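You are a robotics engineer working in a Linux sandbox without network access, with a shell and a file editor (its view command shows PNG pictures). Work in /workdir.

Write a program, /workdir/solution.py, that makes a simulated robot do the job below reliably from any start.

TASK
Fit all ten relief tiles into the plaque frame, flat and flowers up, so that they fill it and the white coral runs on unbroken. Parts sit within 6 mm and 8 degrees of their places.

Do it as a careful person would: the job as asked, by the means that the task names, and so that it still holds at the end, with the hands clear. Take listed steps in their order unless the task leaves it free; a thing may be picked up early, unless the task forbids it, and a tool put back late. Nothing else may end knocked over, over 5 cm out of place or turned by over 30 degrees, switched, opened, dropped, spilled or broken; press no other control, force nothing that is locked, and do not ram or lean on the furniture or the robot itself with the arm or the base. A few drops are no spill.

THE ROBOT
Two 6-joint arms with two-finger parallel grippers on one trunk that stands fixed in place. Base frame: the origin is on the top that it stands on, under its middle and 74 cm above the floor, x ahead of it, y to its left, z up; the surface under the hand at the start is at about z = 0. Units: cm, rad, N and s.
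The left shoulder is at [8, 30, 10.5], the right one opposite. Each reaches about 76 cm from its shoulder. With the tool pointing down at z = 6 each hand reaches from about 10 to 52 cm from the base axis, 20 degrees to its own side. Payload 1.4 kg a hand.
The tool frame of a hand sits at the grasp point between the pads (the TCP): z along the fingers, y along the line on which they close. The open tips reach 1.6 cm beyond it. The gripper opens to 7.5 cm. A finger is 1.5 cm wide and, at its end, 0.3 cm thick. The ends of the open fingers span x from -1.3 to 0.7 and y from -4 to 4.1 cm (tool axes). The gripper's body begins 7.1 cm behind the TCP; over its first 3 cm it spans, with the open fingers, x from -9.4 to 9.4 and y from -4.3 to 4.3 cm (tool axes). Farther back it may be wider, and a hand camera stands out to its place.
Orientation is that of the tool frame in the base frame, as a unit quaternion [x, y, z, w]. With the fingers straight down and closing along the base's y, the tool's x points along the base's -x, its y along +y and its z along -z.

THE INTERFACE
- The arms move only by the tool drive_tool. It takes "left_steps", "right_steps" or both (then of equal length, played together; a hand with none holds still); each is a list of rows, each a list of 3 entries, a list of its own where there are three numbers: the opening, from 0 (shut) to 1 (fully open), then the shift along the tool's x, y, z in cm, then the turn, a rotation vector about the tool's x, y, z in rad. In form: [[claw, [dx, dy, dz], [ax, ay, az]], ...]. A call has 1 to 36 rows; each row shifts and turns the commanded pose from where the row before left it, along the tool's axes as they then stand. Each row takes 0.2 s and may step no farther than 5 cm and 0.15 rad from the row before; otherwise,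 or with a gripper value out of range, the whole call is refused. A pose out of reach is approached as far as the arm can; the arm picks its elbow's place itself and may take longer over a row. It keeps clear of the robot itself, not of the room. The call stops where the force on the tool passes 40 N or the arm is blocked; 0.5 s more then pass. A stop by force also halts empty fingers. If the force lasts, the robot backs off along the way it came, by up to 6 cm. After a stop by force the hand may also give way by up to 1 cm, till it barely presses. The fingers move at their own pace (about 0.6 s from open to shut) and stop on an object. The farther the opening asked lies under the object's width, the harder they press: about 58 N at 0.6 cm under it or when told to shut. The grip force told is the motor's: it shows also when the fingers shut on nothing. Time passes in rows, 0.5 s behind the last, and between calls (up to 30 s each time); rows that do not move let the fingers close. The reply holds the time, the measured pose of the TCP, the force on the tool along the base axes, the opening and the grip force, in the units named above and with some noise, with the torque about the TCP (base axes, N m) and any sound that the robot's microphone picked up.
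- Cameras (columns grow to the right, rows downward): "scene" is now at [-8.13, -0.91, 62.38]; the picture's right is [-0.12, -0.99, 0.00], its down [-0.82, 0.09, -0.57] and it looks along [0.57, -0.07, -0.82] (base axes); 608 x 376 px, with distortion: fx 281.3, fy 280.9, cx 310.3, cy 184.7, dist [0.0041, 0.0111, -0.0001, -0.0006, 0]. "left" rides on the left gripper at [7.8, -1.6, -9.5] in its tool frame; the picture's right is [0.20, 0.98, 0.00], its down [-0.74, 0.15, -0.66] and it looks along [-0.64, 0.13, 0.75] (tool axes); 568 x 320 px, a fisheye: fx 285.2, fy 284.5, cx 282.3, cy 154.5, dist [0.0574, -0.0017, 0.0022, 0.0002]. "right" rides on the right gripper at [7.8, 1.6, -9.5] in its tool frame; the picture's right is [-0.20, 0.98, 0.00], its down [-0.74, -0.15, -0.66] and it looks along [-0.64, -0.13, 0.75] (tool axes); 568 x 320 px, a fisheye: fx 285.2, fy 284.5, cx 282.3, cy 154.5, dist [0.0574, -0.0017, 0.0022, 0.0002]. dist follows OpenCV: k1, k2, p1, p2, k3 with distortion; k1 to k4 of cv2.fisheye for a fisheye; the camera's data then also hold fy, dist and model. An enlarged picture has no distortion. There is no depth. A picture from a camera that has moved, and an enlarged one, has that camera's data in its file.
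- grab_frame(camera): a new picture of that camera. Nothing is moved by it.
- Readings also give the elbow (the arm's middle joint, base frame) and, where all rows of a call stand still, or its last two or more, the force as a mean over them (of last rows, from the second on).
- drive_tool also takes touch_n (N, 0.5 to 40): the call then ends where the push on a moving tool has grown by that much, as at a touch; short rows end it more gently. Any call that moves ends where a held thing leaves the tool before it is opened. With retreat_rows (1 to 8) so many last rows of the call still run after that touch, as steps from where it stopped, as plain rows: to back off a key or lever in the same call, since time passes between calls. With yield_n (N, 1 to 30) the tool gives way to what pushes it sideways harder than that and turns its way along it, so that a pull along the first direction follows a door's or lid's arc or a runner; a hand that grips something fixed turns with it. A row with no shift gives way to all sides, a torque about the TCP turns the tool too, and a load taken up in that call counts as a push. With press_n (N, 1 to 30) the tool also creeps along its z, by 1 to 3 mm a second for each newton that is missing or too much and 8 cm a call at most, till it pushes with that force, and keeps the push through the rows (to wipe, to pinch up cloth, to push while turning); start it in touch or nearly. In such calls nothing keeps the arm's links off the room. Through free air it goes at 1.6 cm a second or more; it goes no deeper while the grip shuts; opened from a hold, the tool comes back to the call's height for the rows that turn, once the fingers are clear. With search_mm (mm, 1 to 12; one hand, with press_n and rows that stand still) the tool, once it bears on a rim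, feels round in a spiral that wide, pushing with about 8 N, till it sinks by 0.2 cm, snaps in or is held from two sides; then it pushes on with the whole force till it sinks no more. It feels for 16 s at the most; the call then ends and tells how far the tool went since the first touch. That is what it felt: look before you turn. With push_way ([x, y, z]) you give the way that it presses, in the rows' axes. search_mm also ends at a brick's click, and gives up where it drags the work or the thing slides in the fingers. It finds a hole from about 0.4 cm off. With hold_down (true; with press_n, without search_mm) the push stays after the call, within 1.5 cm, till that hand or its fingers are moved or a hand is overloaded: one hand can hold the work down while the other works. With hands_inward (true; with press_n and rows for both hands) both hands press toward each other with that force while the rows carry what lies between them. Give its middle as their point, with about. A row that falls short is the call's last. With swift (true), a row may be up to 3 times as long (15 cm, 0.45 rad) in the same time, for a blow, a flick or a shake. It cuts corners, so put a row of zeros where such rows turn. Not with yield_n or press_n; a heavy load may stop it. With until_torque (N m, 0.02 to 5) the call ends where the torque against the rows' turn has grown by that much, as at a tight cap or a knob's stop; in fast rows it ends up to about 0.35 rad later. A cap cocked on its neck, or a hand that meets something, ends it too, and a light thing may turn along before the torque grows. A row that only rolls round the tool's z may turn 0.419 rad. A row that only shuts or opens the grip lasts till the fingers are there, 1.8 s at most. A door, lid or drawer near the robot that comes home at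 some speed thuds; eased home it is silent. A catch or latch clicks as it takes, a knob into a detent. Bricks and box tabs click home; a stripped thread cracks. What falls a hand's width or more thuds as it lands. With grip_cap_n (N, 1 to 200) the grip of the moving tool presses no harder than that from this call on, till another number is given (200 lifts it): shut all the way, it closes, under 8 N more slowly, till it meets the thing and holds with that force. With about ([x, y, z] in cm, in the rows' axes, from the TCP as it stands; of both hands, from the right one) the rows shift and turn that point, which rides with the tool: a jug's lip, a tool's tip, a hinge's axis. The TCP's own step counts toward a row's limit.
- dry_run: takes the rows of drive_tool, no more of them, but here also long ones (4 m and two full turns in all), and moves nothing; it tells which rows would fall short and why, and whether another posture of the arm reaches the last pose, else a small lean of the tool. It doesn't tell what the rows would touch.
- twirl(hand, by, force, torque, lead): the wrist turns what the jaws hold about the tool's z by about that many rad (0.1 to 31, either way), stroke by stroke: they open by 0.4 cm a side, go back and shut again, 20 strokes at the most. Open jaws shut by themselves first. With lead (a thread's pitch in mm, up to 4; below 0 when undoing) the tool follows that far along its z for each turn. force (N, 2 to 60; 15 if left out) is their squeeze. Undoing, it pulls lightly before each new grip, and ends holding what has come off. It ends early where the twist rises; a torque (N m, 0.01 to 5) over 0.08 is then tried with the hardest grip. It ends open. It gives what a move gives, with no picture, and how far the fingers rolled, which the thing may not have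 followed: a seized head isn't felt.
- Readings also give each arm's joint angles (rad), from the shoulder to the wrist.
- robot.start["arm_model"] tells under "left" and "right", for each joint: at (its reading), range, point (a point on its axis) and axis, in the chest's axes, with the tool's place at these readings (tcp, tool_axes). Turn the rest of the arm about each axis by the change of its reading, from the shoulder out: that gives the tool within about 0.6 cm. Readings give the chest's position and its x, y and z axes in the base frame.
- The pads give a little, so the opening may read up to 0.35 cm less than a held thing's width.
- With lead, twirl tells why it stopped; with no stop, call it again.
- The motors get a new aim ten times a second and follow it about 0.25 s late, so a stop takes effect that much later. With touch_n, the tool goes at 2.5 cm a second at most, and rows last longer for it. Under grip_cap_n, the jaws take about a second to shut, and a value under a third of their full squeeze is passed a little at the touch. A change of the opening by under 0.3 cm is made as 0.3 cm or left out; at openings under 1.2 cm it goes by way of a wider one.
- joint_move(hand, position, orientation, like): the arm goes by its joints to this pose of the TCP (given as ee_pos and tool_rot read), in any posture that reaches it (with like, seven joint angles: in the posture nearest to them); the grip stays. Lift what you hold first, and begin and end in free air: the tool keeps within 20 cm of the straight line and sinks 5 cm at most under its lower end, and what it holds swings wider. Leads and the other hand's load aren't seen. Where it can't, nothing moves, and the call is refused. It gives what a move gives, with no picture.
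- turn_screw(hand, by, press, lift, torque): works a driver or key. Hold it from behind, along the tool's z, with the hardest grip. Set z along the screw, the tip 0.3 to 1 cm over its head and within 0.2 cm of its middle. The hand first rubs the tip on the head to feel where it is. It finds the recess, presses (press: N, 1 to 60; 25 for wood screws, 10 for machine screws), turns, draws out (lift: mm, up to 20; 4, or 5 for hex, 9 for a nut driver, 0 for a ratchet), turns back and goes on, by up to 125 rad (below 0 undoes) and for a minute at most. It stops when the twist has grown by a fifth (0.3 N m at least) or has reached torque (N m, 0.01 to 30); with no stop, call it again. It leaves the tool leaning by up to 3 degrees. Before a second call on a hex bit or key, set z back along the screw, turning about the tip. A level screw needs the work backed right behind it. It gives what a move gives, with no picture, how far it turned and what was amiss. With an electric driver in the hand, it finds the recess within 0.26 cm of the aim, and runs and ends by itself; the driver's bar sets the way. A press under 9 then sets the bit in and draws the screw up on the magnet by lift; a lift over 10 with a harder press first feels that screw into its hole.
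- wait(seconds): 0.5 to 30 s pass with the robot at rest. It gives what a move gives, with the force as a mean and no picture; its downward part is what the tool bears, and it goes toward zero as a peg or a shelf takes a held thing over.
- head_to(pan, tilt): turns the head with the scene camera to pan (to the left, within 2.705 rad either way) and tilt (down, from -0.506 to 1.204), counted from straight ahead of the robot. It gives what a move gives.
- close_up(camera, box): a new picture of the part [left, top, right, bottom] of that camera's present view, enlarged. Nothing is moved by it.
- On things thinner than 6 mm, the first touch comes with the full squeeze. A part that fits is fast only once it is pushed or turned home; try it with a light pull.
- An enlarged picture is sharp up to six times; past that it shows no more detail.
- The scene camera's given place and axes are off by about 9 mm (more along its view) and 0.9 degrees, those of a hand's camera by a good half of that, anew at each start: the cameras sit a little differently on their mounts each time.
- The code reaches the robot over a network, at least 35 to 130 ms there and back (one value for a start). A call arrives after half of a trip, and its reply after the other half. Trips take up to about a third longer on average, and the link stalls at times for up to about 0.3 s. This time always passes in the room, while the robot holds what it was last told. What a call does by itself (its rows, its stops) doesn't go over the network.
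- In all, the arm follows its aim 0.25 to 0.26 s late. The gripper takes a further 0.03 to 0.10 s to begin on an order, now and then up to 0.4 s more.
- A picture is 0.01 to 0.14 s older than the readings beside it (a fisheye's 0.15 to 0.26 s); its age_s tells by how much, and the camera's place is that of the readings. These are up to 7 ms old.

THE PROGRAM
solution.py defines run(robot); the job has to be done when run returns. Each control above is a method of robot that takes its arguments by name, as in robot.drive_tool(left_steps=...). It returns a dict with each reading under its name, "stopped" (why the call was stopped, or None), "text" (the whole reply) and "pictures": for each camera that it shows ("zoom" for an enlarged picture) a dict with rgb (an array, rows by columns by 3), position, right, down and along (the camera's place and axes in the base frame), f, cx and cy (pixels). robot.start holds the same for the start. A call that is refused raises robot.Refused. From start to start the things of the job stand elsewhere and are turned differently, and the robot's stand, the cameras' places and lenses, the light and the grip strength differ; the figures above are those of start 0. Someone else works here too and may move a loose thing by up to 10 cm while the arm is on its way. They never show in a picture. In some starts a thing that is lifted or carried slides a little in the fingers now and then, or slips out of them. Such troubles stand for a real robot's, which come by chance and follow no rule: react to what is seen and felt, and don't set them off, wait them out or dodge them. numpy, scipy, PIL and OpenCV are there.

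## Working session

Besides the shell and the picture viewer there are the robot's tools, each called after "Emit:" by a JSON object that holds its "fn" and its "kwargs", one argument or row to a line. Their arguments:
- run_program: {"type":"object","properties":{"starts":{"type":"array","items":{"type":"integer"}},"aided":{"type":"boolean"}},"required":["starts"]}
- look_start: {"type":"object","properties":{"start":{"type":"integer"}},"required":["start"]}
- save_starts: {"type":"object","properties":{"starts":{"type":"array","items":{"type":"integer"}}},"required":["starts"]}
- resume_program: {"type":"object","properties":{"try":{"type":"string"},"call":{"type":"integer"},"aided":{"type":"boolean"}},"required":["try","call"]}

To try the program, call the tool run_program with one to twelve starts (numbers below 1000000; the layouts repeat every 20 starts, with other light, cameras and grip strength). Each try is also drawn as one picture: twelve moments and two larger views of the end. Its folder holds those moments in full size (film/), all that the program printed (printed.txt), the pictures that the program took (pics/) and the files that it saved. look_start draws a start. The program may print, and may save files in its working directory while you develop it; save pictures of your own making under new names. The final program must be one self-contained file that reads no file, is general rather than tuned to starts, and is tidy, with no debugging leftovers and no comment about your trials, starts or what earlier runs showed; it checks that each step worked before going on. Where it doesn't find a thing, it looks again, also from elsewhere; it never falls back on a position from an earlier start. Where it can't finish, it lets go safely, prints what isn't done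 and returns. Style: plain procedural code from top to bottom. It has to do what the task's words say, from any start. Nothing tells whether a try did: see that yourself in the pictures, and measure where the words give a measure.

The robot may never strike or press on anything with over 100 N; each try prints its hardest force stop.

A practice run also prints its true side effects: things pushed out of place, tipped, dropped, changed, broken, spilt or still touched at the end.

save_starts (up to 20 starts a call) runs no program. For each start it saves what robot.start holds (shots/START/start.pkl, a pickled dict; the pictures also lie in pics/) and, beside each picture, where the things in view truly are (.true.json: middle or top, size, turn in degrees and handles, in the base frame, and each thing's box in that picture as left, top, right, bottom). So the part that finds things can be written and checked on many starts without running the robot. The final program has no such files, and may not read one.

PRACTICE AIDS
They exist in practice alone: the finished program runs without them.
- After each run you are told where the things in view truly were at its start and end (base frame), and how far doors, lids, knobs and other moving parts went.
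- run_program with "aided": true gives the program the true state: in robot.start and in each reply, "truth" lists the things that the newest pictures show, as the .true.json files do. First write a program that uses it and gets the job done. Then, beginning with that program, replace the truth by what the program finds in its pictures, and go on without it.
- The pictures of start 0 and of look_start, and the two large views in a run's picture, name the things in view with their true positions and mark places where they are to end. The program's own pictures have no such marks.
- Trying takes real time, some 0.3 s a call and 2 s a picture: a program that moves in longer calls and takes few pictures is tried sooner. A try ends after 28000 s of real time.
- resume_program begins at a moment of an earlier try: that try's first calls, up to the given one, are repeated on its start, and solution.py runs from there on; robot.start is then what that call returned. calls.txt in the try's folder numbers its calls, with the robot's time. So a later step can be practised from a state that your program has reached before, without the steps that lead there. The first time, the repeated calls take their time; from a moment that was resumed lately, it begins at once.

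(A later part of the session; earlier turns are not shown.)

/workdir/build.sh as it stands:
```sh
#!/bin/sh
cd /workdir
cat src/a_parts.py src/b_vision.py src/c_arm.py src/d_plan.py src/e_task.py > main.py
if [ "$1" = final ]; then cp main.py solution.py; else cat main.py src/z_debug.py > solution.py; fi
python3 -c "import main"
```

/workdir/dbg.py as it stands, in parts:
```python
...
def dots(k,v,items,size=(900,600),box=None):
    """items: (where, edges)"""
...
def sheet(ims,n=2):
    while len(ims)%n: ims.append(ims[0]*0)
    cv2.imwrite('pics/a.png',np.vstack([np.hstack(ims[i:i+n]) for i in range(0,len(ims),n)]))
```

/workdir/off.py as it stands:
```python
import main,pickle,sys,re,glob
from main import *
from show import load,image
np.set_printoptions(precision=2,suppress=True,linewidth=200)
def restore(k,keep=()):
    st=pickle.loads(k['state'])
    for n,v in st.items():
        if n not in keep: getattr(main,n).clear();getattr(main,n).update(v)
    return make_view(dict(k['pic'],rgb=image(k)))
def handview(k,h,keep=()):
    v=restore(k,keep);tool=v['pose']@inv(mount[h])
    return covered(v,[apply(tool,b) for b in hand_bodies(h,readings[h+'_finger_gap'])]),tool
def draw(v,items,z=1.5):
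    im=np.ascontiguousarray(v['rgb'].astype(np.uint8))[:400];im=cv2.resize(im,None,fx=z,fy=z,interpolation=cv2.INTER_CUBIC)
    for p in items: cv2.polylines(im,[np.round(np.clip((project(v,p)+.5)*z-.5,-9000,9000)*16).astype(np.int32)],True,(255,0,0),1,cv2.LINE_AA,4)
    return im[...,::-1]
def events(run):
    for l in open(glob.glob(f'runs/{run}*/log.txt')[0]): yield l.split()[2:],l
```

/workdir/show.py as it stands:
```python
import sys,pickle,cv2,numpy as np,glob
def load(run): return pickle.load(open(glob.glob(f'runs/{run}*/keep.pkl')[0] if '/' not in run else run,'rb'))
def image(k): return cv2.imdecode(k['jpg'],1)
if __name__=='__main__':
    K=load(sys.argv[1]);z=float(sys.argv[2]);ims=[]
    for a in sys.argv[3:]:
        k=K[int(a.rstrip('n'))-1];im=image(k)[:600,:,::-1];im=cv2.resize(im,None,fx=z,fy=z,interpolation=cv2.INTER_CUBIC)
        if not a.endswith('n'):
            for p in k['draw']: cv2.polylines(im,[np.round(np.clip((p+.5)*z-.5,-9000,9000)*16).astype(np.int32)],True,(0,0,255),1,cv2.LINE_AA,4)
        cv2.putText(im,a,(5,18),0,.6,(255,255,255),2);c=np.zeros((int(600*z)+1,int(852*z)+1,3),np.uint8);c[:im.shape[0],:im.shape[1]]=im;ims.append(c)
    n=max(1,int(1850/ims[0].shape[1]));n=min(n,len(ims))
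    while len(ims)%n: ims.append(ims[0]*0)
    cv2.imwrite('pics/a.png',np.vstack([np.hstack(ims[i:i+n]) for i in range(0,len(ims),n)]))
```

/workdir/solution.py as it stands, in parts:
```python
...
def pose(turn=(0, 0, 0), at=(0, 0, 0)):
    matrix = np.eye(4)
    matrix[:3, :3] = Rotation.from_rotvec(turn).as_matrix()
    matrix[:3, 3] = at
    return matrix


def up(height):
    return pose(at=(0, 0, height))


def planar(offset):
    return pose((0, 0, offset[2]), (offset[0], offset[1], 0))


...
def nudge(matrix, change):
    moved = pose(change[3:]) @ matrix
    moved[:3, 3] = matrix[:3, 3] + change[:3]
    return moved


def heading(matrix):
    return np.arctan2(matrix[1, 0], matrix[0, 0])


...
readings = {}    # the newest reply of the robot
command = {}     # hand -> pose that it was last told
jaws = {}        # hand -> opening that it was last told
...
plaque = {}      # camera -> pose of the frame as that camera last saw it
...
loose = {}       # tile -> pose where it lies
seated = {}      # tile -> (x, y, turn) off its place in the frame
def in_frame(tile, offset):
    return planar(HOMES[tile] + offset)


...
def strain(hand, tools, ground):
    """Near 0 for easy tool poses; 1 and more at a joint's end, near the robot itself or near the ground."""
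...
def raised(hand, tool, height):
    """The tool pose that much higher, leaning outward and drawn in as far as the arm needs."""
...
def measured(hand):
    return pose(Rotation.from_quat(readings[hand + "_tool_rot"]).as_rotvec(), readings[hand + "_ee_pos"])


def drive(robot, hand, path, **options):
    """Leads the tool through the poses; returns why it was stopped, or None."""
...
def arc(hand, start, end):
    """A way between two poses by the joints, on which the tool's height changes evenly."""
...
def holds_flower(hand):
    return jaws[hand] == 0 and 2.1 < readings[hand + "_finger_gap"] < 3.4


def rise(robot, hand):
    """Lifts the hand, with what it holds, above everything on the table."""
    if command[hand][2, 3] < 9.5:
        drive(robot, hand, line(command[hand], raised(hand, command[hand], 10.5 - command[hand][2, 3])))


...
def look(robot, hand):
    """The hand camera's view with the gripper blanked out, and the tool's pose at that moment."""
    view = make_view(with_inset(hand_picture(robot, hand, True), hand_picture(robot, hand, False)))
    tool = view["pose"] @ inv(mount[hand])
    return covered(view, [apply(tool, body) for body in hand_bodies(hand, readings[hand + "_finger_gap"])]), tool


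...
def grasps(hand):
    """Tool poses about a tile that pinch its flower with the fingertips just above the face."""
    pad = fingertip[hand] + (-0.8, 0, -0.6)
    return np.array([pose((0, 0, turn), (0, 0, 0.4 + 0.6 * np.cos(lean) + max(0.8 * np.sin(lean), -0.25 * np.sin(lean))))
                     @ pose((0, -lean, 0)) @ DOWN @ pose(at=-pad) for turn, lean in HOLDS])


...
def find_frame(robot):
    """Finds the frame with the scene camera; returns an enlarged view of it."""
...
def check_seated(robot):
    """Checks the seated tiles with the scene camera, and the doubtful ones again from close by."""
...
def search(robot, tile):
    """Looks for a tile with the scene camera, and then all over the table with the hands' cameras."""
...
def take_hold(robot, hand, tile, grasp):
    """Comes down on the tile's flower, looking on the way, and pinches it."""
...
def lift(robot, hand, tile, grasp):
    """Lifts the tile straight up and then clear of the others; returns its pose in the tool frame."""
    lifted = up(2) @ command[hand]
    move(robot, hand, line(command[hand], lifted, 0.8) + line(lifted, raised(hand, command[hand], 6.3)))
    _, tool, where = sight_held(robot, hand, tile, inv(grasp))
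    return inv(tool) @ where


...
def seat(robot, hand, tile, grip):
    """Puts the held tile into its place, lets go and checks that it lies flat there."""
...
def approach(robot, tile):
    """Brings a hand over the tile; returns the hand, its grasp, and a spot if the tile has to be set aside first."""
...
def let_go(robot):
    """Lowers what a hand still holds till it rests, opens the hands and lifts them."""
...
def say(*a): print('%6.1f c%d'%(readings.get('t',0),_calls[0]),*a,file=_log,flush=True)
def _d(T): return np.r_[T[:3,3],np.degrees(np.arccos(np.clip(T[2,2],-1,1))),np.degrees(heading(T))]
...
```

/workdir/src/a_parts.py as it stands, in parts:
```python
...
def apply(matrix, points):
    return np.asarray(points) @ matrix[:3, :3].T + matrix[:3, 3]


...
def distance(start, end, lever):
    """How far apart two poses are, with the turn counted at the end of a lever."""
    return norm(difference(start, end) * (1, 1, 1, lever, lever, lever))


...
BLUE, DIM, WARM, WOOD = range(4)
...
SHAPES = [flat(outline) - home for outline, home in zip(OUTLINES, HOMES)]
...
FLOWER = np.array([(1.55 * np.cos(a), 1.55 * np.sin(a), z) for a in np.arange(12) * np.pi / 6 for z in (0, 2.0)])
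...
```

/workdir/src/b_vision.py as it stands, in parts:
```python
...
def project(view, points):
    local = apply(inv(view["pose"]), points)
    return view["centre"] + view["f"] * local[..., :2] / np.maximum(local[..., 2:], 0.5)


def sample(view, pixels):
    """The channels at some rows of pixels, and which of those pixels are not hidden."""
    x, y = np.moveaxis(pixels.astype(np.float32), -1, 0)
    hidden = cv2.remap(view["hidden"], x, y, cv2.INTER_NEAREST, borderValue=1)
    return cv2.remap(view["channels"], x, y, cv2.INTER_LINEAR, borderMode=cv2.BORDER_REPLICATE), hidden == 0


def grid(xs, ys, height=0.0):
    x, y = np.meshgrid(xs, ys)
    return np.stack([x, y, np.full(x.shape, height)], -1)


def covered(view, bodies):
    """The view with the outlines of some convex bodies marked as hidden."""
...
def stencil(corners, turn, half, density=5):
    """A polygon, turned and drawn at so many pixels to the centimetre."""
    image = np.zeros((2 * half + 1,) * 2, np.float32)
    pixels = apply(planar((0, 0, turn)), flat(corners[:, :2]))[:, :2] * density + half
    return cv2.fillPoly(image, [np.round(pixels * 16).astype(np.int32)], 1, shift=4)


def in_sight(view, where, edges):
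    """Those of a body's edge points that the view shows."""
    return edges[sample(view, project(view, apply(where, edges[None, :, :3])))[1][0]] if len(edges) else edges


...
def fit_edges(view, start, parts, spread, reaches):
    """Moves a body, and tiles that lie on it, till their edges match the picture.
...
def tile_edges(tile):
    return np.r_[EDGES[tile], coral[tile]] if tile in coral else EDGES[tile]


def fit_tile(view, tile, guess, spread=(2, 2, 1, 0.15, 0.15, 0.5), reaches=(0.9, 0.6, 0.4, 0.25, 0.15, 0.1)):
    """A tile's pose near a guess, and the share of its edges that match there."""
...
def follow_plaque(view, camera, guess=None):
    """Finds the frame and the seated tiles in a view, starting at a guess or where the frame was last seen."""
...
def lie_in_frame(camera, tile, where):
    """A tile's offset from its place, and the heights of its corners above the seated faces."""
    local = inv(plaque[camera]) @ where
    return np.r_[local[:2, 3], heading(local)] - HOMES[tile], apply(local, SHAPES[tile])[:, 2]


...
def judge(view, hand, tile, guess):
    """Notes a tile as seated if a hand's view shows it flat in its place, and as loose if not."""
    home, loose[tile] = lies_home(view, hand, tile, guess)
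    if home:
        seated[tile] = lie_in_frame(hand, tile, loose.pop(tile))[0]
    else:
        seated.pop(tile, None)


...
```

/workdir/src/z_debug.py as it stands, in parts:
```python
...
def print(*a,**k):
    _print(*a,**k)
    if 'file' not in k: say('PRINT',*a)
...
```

```bash
cd /workdir && python3 - <<'E'
s=open('src/b_vision.py').read()
s=s.replace("seated[tile] = lie_in_frame(hand, tile, loose.pop(tile))[0]","seated.setdefault(tile, lie_in_frame(hand, tile, loose.pop(tile))[0])")
open('src/b_vision.py','w').write(s)
E
grep -A2 -E " seat [369] " runs/010_start1/log.txt | cut -c1-150
cat > mkexp.py <<'E'
import sys,pickle,base64,subprocess,zlib
from show import load
run,pic,body=sys.argv[1],int(sys.argv[2]),sys.argv[3]
subprocess.run('./build.sh',shell=True)
st=pickle.loads(load(run)[pic-1]['state']);del st['readings']
import numpy as np
st={n:{k:(v.tolist() if hasattr(v,'tolist') else v) for k,v in d.items()} for n,d in st.items()}
open('solution.py','a').write(f'''
_STATE={base64.b64encode(zlib.compress(pickle.dumps(st)))!r}
def _restore(robot):
    import base64,zlib
    for n,d in _pk.loads(zlib.decompress(base64.b64decode(_STATE))).items():
        globals()[n].clear();globals()[n].update({{k:np.array(v) if isinstance(v,list) else v for k,v in d.items()}})
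    readings.update(robot.wait(seconds=0.5))
'''+' '*0+''.join(f'{a}\n' for a in sys.argv[4:])+open(body).read())
E
cat > x_drop.py <<'E'
def _run(robot):
    _restore(robot);hand=HAND;tile=TILE;rng=np.random.default_rng(SEED)
    options=grasps(hand);held=None
    for n in range(N):
        if n:
            for k in range(4):
                try:
                    if tile not in loose: search(robot,tile)
                    if tile not in loose: break
                    hand,grasp,spot=approach(robot,tile)
                    if tile in seated: say('FELL IN');del seated[tile];loose[tile]=plaque[hand]@in_frame(tile,0)
                    take_hold(robot,hand,tile,grasp);grip=lift(robot,hand,tile,grasp);del loose[tile];say('RECOVERED',k);break
                except Trouble as e: say('TROUBLE',e);let_go(robot)
            if not holds_flower(hand): say('GAVE UP');return
        else:
            view,tool=look(robot,hand);grasp=max(options,key=lambda g:fit_tile(view,tile,tool@inv(g))[1]);grip=inv(grasp)
        if n==N-1 and N>1: break
        for _ in range(100):
            goal=plaque[hand]@planar((rng.uniform(-11,11),rng.uniform(-7,7),rng.uniform(-1.5,1.5)))@up(5.8)@inv(grip)
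            if strain(hand,goal,2)<.6: break
        path=arc(hand,command[hand],goal);drive(robot,hand,path[:-2]);jaws[hand]=.6;drive(robot,hand,path[-2:]+[goal])
        fallen=measured(hand)@inv(grasp);loose[tile]=pose((0,0,heading(fallen)),(*fallen[:2,3],2));say('DROP',n,_d(loose[tile]),_d(inv(plaque[hand])@loose[tile]))
        let_go(robot)
        if N==1:
            for turn in (0,.6,-.6):
                g=nudge(raised(hand,loose[tile]@grasp,7.5),np.array([0,0,0,0,0,turn]));drive(robot,hand,arc(hand,command[hand],g)+[g]);v,_=look(robot,hand);follow_plaque(v,hand)
            find_frame(robot);return
    seat(robot,hand,tile,grip);rise(robot,hand);check_seated(robot);say('END',sorted(seated))
E
```

```text
 633.4 c513 seat 9 right [ 0.63  0.71  1.24  1.2   0.12 -1.49]
 640.2 c516   held 9 p161 share 0.81/1 moved [-0.06 -0.03  0.11  0.83 -1.07  0.22] gap 2.69 25.3 F [3.2, 2.7, 0.1]
 640.2 c516   plaque p161 right 0.53/24 [34.7   6.55  2.46] [1.79 0.75 0.2 ] 1:0.46 7:0.60 5:0.56 4:0.49 8:0.72 2:0.14 0:0.69
--
 703.5 c567 seat 6 right [ 0.55  0.62  1.35  1.18  0.03 -1.59]
 708.5 c570   held 6 p178 share 0.90/1 moved [ 0.   -0.   -0.01  0.14 -0.04  0.08] gap 2.73 25.8 F [1.0, 0.8, -0.7]
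 708.5 c570   plaque p178 right 0.65/9 [34.7   6.57  2.38] [1.09 1.07 0.29] 5:0.49 4:0.63 8:0.34 2:0.12 0:0.63 9:0.77
--
 794.2 c638 seat 3 left [-0.88  0.62  1.35  1.18  0.17  1.22]
 799.1 c641   held 3 p200 share 0.87/1 moved [ 0.   -0.    0.   -0.07 -0.1  -0.05] gap 2.69 25.2 F [-1.5, 2.1, -0.6]
 799.1 c641   plaque p200 left 0.49/25 [35.2   7.76  2.59] [2.88 3.03 0.49] 1:0.78 7:0.43 5:0.31 4:0.76 8:0.60 2:0.13 0:0.03 6:0.01
--
 839.0 c673 seat 3 left [-0.83  0.52  1.48  1.14  0.14  1.35]
 843.9 c676   held 3 p209 share 0.84/1 moved [-0.   -0.01 -0.01  0.36 -0.09  0.04] gap 2.73 25.4 F [-2.7, 2.6, -1.9]
 843.9 c676   plaque p209 left 0.51/25 [35.06  7.7   2.48] [2.09 4.24 0.42] 1:0.74 7:0.49 5:0.51 4:0.71 8:0.20 2:0.15 0:0.12 6:0.23
```

```bash
cd /workdir && sed -n 577,583p runs/010_start3/calls.txt; python3 mkexp.py 010_start3 180 x_drop.py "HAND,TILE,SEED,N='left',3,1,1" && python3 -c "import solution"
```

```text
577 745.6 s close_up
578 753.5 s drive_tool
579 754.9 s drive_tool
580 755.0 s close_up
581 755.1 s close_up
582 757.5 s drive_tool
583 757.6 s close_up
```

Emit:
{"fn": "resume_program", "kwargs": {
  "try": "010_start3",
  "call": 581
}}

```text
start 3: the program crashed; ended at 756 s after 1 calls; force stops 0; side effects: rp tile9 is still touched; picture: runs/011_start3/film.png
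truly, at the start (base frame, cm): plaque frame middle [35.0, 6.0, 1.2], turned -90.0 degrees; relief tile middle [23.3, 43.9, 2.4], turned -6.0 degrees; relief tile middle [23.8, 29.1, 2.2], turned -114.0 degrees; relief tile middle [37.0, 35.0, 2.4], turned -65.0 degrees; relief tile middle [36.1, 53.2, 1.2], turned 101.0 degrees; relief tile middle [54.0, 28.6, 2.1], turned -178.0 degrees; relief tile middle [20.6, -17.9, 2.2], turned 44.0 degrees; relief tile middle [18.8, -36.0, 2.4], turned -96.0 degrees; relief tile middle [32.8, -27.3, 2.4], turned -128.0 degrees; relief tile middle [51.4, -20.5, 2.0], turned 112.0 degrees; relief tile middle [49.2, -39.3, 1.8], turned -15.0 degrees; second tile board middle [34.3, -25.2, 0.5], turned -86.0 degrees; tile board middle [36.0, 36.0, 0.5], turned -90.0 degrees
truly, at the end (base frame, cm): plaque frame middle [35.0, 6.0, 1.2], turned -90.0 degrees; relief tile middle [30.2, 1.8, 2.6], turned -90.0 degrees; relief tile middle [39.5, 15.2, 2.4], turned -90.0 degrees; relief tile middle [33.6, 6.5, 2.6], turned -90.0 degrees; relief tile middle [31.8, -4.6, 7.9], turned -87.0 degrees; relief tile middle [38.6, 10.5, 2.6], turned -90.0 degrees; relief tile middle [29.5, 9.8, 2.4], turned -90.0 degrees; relief tile middle [39.0, -3.7, 2.6], turned -90.0 degrees; relief tile middle [31.3, 14.4, 2.6], turned -90.0 degrees; relief tile middle [40.6, 5.3, 2.6], turned -90.0 degrees; relief tile middle [38.6, 1.2, 2.4], turned -90.0 degrees; second tile board middle [34.3, -25.2, 0.5], turned -86.0 degrees; tile board middle [36.0, 36.0, 0.5], turned -90.0 degrees
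Traceback (most recent call last):
  File "solution.py", line 1248, in run
    try: _run(_R(robot))
         ~~~~^^^^^^^^^^^
  File "solution.py", line 1274, in _run
    view,tool=look(robot,hand);grasp=max(options,key=lambda g:fit_tile(view,tile,tool@inv(g))[1]);grip=inv(grasp)
              ~~~~^^^^^^^^^^^^
  File "solution.py", line 736, in look
    view = make_view(with_inset(hand_picture(robot, hand, True), hand_picture(robot, hand, False)))
                                ~~~~~~~~~~~~^^^^^^^^^^^^^^^^^^^
  File "solution.py", line 729, in hand_picture
    height, width = robot.start["pictures"][hand]["rgb"].shape[:2]
                    ~~~~~~~~~~~~~~~~~~~~~~~^^^^^^
KeyError: 'left'
```

```bash
cd /workdir && sed -i "s/^    readings.update(robot.wait(seconds=0.5))$/    readings.update(robot.wait(seconds=0.5));robot.start=dict(pictures={{h:dict(rgb=np.zeros((320,568,3))) for h in SIDE}})/" mkexp.py && python3 mkexp.py 010_start3 180 x_drop.py "HAND,TILE,SEED,N='left',3,1,1" && python3 -c "import solution"
```

```text
(no output)
```

Emit:
{"fn": "resume_program", "kwargs": {
  "try": "010_start3",
  "call": 581
}}

```text
start 3: the program ran to its end; ended at 790 s after 20 calls; force stops 0; side effects: none; picture: runs/012_start3/film.png
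truly, at the start (base frame, cm): plaque frame middle [35.0, 6.0, 1.2], turned -90.0 degrees; relief tile middle [23.3, 43.9, 2.4], turned -6.0 degrees; relief tile middle [23.8, 29.1, 2.2], turned -114.0 degrees; relief tile middle [37.0, 35.0, 2.4], turned -65.0 degrees; relief tile middle [36.1, 53.2, 1.2], turned 101.0 degrees; relief tile middle [54.0, 28.6, 2.1], turned -178.0 degrees; relief tile middle [20.6, -17.9, 2.2], turned 44.0 degrees; relief tile middle [18.8, -36.0, 2.4], turned -96.0 degrees; relief tile middle [32.8, -27.3, 2.4], turned -128.0 degrees; relief tile middle [51.4, -20.5, 2.0], turned 112.0 degrees; relief tile middle [49.2, -39.3, 1.8], turned -15.0 degrees; second tile board middle [34.3, -25.2, 0.5], turned -86.0 degrees; tile board middle [36.0, 36.0, 0.5], turned -90.0 degrees
truly, at the end (base frame, cm): plaque frame middle [35.0, 6.0, 1.2], turned -90.0 degrees; relief tile middle [30.2, 1.8, 2.6], turned -90.0 degrees; relief tile middle [39.5, 15.2, 2.4], turned -90.0 degrees; relief tile middle [33.6, 6.5, 2.6], turned -90.0 degrees; relief tile middle [40.9, 3.1, 4.5], turned -121.0 degrees; relief tile middle [38.6, 10.5, 2.6], turned -90.0 degrees; relief tile middle [29.5, 9.8, 2.4], turned -90.0 degrees; relief tile middle [39.0, -3.7, 2.6], turned -90.0 degrees; relief tile middle [31.3, 14.4, 2.6], turned -90.0 degrees; relief tile middle [40.6, 5.3, 2.6], turned -90.0 degrees; relief tile middle [38.5, 0.9, 2.4], turned -90.0 degrees
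```

```bash
cd /workdir; cut -c1-200 runs/012_start3/log.txt; python3 show.py 012 1.25 2n 3n 4n 6n
```

```text
 763.7 c5 DROP 0 [  40.69    4.45    2.      0.   -149.89] [  0.44   5.93   0.16   2.22 -61.07]
 764.9 c8   plaque p2 left 0.63/13 [34.23  5.74  1.68] [-0.94 -1.24  1.33] 1:0.88 7:0.86 5:0.64 4:0.84 8:0.39 2:0.68 0:0.88 9:0.47 6:0.98
 768.8 c11   plaque p3 left 0.63/12 [33.89  5.57  1.59] [-0.87 -1.42  1.26] 1:0.76 7:0.78 5:0.59 4:0.85 8:0.41 2:0.80 0:0.68 9:0.47 6:0.87
 773.1 c12   STOP left the arm fell short [ 0.88 -0.32 -0.01 -0.01  0.05  0.55] [-0.74  0.26  1.63  1.01  0.13 -2.67]
 773.1 c14   plaque p4 left 0.65/10 [34.41  5.87  1.69] [-0.98 -1.22  1.37] 1:0.86 7:0.85 5:0.72 4:0.84 8:0.42 2:0.69 0:0.88 9:0.45 6:0.99
 787.4 c20   plaque p6 scene 0.63/12 [36.54  7.48  3.27] [ 0.98 -1.05 -0.24] 1:0.87 7:0.77 5:0.64 4:0.73 8:0.14 2:0.60 0:0.72 9:0.52 6:0.84
```

View /workdir/pics/a.png

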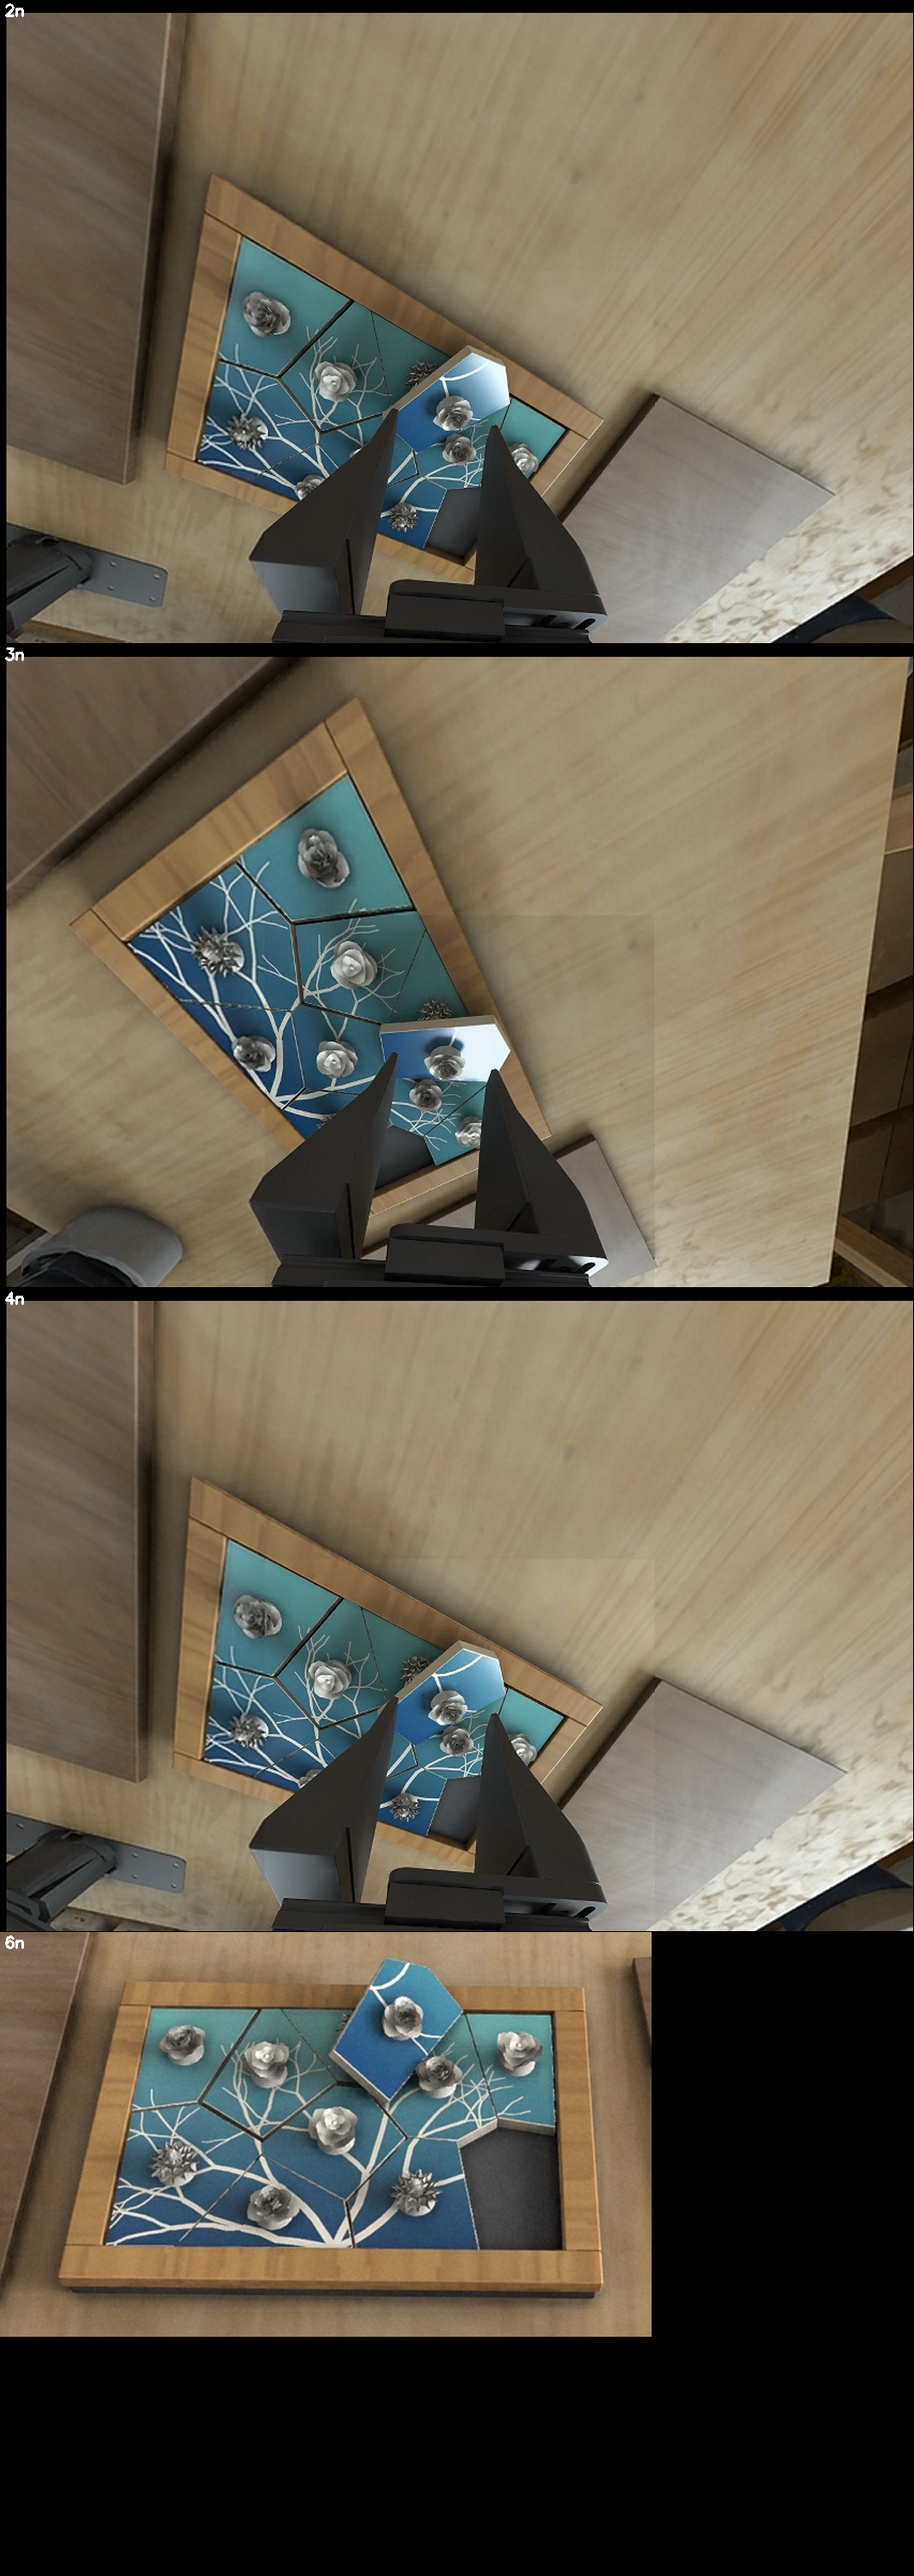

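```bash
cd /workdir && cat > proto.py <<'E'
from dbg import *
import time
ANY=4
def find_edges2(view, where, edges, reach):
    pixels = project(view, apply(where, edges[:, :3]))
    along = project(view, apply(where, edges[:, :3] + 0.01 * edges[:, 3:6])) - pixels
    normals = np.c_[-along[:, 1], along[:, 0]] / (norm(along, axis=1)[:, None] + 1e-9)
    steps = np.arange(-reach - 1.5, reach + 1.6, 0.5)
    channels, shown = sample(view, pixels[:, None] + steps[None, :, None] * normals[:, None])
    each = np.arange(len(edges))
    channels[~shown]=np.nan
    falls=np.nan_to_num(channels[:, :-4] - channels[:, 4:])
    falls=np.dstack([falls*(channels[:, :-4] > 12), 1.5*norm(falls[...,:2],axis=-1)])
    fall=falls[each,:,edges[:, 6].astype(int)]
    peak = (fall[:, 1:-1] >= fall[:, :-2]) & (fall[:, 1:-1] > fall[:, 2:]) & (fall[:, 1:-1] > 12)
    best = (np.minimum(fall[:, 1:-1], 35) * peak * (1 - 0.5 * abs(steps[3:-3]) / reach)).argmax(1)
    before, top, after = (fall[each, best + i] for i in range(3))
    offset = steps[best + 3] + 0.25 * np.clip((before - after) / (before - 2 * top + after - 1e-6), -1, 1)
    return pixels + offset[:, None] * normals, normals, peak[each, best]
main.find_edges=find_edges2
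def field(channels):
    dy,dx=np.gradient(channels[...,:2],axis=(0,1))
    f=np.dstack([(dx*dx-dy*dy).sum(-1),2*(dx*dy).sum(-1),(dx*dx+dy*dy).sum(-1)])
    return cv2.GaussianBlur(f/(f[...,2:]+C),(0,0),.7)
C=12;LAM=.5
def pattern(tile,turn):
    e=tile_edges(tile);p=np.round(apply(planar((0,0,turn)),e[:,:3])[:,:2]*5+35).astype(int)
    a=2*(np.arctan2(e[:,4],e[:,3])+turn);im=np.zeros((71,71,3),np.float32)
    np.add.at(im,(p[:,1],p[:,0]),np.c_[-np.cos(a),-np.sin(a),0*a]/len(e))
    bare=cv2.circle(stencil(SHAPES[tile],turn,35),(35,35),11,0,-1);bare[p[:,1],p[:,0]]=0;bare=cv2.erode(bare,np.ones((3,3)))
    im[...,2]=-LAM*bare/bare.sum()
    return im
def search(view,tile,centre,span=7):
    pats=[(t,pattern(tile,t)) for t in np.radians(np.arange(0,360,8))]
    steps=np.arange(-5*span-35,5*span+36)/5;out=[]
    sight=centre-view['pose'][:3,3]
    for lx in np.arange(-3,4)*.18:
      for ly in np.arange(-3,4)*.18:
        if np.hypot(lx,ly)>.58: continue
        for d in (-2.5,0,2.5):
            plane=pose((lx,ly,0),centre+d*sight/norm(sight))
            ch,sh=sample(view,project(view,apply(plane,grid(steps,steps))));F=field(ch)*sh[...,None]
            b=[]
            for t,p in pats:
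                _,s,_,(c,r)=cv2.minMaxLoc(cv2.matchTemplate(F,p,cv2.TM_CCORR));b.append((s,t,c,r))
            for s,t,c,r in sorted(b)[-2:]: out.append((s,plane@planar((steps[c+35],steps[r+35],t))))
    return sorted(out,key=first,reverse=True)
def fit_any(view,tile,guess,reaches=(0.4,0.3,0.2,0.15,0.1)):
    edges=in_sight(covered(view,[apply(guess,FLOWER)]),guess,tile_edges(tile)).copy();edges[edges[:,6]==BLUE,6]=ANY
    if len(edges)<.3*len(tile_edges(tile)): return guess,0
    w,_,m=fit_edges(view,guess,[(edges,None)],(1,1,1,.15,.15,.2),reaches);return w,m[0].sum()/max(len(edges),.5*len(tile_edges(tile)))
def _d(T): return np.r_[T[:3,3],np.degrees(np.arccos(np.clip(T[2,2],-1,1))),np.degrees(heading(T))]
if __name__=='__main__':
  K=load(sys.argv[1]);ims=[];tile=3
  for i in map(int,sys.argv[2:]):
    k=K[i-1]
    try: v=handview(k,'left')[0] if k['pic']['rgb'] is None else None
    except KeyError: v=handview(k,'left')[0] if image(k).shape[0]>400 else restore(k)
    t0=time.time();c=search(v,tile,np.r_[loose[tile][:2,3],4.0]);print(i,time.time()-t0)
    R=[]
    for s,w in c[:25]:
        w2,sh=fit_any(v,tile,w);w3,sh3=fit_tile(v,tile,w2,reaches=(.2,.15,.1));R.append((sh,s,w2,sh3,w3))
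    for r in R[:3]+sorted(R,key=first,reverse=True)[:4]: print('  %.2f %.2f'%r[:2],_d(r[2]),'%.2f'%r[3],_d(r[4]))
    b=max(R,key=first);print('  wrong',[(round(r[0],2),round(r[1],2),round(r[3],2)) for r in R if distance(r[2],b[2],5)>2.5][:5])
    ims.append(dots(k,v,[(b[2],tile_edges(tile))],(460,400)))
  sheet(ims,4)
E
OMP_NUM_THREADS=1 python3 proto.py 012 2 3 4 6
```

```text
2 11.241724014282227
  0.88 0.28 [  40.31    2.92    3.81   28.61 -119.39] 0.79 [  40.26    2.92    3.67   28.44 -119.8 ]
  0.63 0.27 [  39.71    2.63    1.61   21.81 -123.88] 0.56 [  39.86    2.73    2.19   24.3  -123.02]
  0.49 0.25 [  39.25    2.72    1.24   21.84 -119.22] 0.43 [  39.31    2.76    1.58   22.06 -118.68]
  0.89 0.24 [  40.3     2.92    3.81   28.58 -119.35] 0.79 [  40.26    2.92    3.66   28.46 -119.83]
  0.88 0.28 [  40.31    2.92    3.81   28.61 -119.39] 0.79 [  40.26    2.92    3.67   28.44 -119.8 ]
  0.88 0.19 [  40.31    2.92    3.81   28.65 -119.42] 0.79 [  40.26    2.92    3.66   28.46 -119.83]
  0.70 0.22 [36.95 -0.3   0.5  37.46 44.65] 0.41 [37.01 -0.26  0.48 34.54 43.9 ]
  wrong [(np.float64(0.49), 0.25, np.float64(0.43)), (np.float64(0.7), 0.22, np.float64(0.41)), (np.float64(0.37), 0.22, np.float64(0.42)), (np.float64(0.4), 0.21, np.float64(0.24)), (np.float64(0.58), 0.21, np.float64(0.52))]
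3 11.341107845306396
  0.60 0.30 [39.63  2.76  3.13 28.7  76.69] 0.49 [39.67  2.8   3.17 30.05 75.5 ]
  0.68 0.29 [  39.96    2.75    3.69   28.15 -119.11] 0.65 [  39.9     2.74    3.57   28.46 -120.51]
  0.73 0.28 [  39.95    2.75    3.7    28.06 -119.35] 0.65 [  39.9     2.75    3.58   28.5  -120.54]
  0.73 0.28 [  39.95    2.75    3.7    28.06 -119.35] 0.65 [  39.9     2.75    3.58   28.5  -120.54]
  0.68 0.29 [  39.96    2.75    3.69   28.15 -119.11] 0.65 [  39.9     2.74    3.57   28.46 -120.51]
  0.67 0.27 [  39.93    2.87    4.03   29.2  -119.86] 0.65 [  39.9     2.75    3.58   28.53 -120.58]
  0.64 0.23 [42.27 -0.31  3.65 33.93  2.6 ] 0.20 [42.11 -0.55  3.62 32.71 -3.89]
  wrong [(np.float64(0.6), 0.3, np.float64(0.49)), (np.float64(0.44), 0.26, np.float64(0.38)), (np.float64(0.56), 0.26, np.float64(0.1)), (np.float64(0.6), 0.26, np.float64(0.5)), (np.float64(0.6), 0.26, np.float64(0.19))]
4 11.240964651107788
  0.90 0.30 [  40.45    3.06    3.86   28.63 -119.08] 0.83 [  40.44    3.07    3.86   28.57 -119.36]
  0.65 0.30 [  39.62    2.75    1.54   21.25 -123.68] 0.59 [  39.65    2.75    1.63   20.88 -122.97]
  0.67 0.27 [  39.74    2.79    1.88   22.2  -122.82] 0.59 [  39.87    2.84    2.24   23.01 -122.07]
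  0.91 0.20 [  40.45    3.06    3.87   28.67 -119.12] 0.84 [  40.44    3.07    3.86   28.53 -119.35]
  0.90 0.30 [  40.45    3.06    3.86   28.63 -119.08] 0.83 [  40.44    3.07    3.86   28.57 -119.36]
  0.90 0.25 [  40.44    3.06    3.86   28.64 -119.06] 0.83 [  40.44    3.07    3.86   28.59 -119.36]
  0.89 0.26 [  40.44    3.06    3.86   28.65 -119.1 ] 0.84 [  40.44    3.07    3.86   28.53 -119.36]
  wrong [(np.float64(0.65), 0.3, np.float64(0.59)), (np.float64(0.62), 0.22, np.float64(0.59)), (np.float64(0.4), 0.21, np.float64(0.41)), (np.float64(0.59), 0.21, np.float64(0.59)), (np.float64(0.73), 0.2, np.float64(0.42))]
6 11.517449140548706
  0.94 0.54 [  43.31    4.52    4.35   30.61 -121.14] 0.95 [  43.08    4.5     4.61   30.6  -121.17]
  0.95 0.51 [  43.21    4.51    4.46   30.66 -121.16] 0.95 [  43.08    4.5     4.62   30.62 -121.17]
  0.90 0.51 [  41.74    4.33    6.09   30.5  -121.34] 0.94 [  42.99    4.49    4.71   30.59 -121.19]
  0.95 0.46 [  43.22    4.51    4.46   30.73 -121.15] 0.95 [  43.07    4.5     4.62   30.6  -121.16]
  0.95 0.51 [  43.21    4.51    4.46   30.66 -121.16] 0.95 [  43.08    4.5     4.62   30.62 -121.17]
  0.95 0.40 [  43.22    4.51    4.45   30.6  -121.16] 0.95 [  43.09    4.5     4.6    30.56 -121.17]
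  0.94 0.43 [  43.21    4.51    4.47   30.68 -121.16] 0.95 [  43.08    4.5     4.61   30.55 -121.18]
  wrong [(np.float64(0.81), 0.44, np.float64(0.94)), (np.float64(0.49), 0.4, np.float64(0.5)), (np.float64(0.64), 0.39, np.float64(0.63)), (np.float64(0.62), 0.37, np.float64(0.57))]
```

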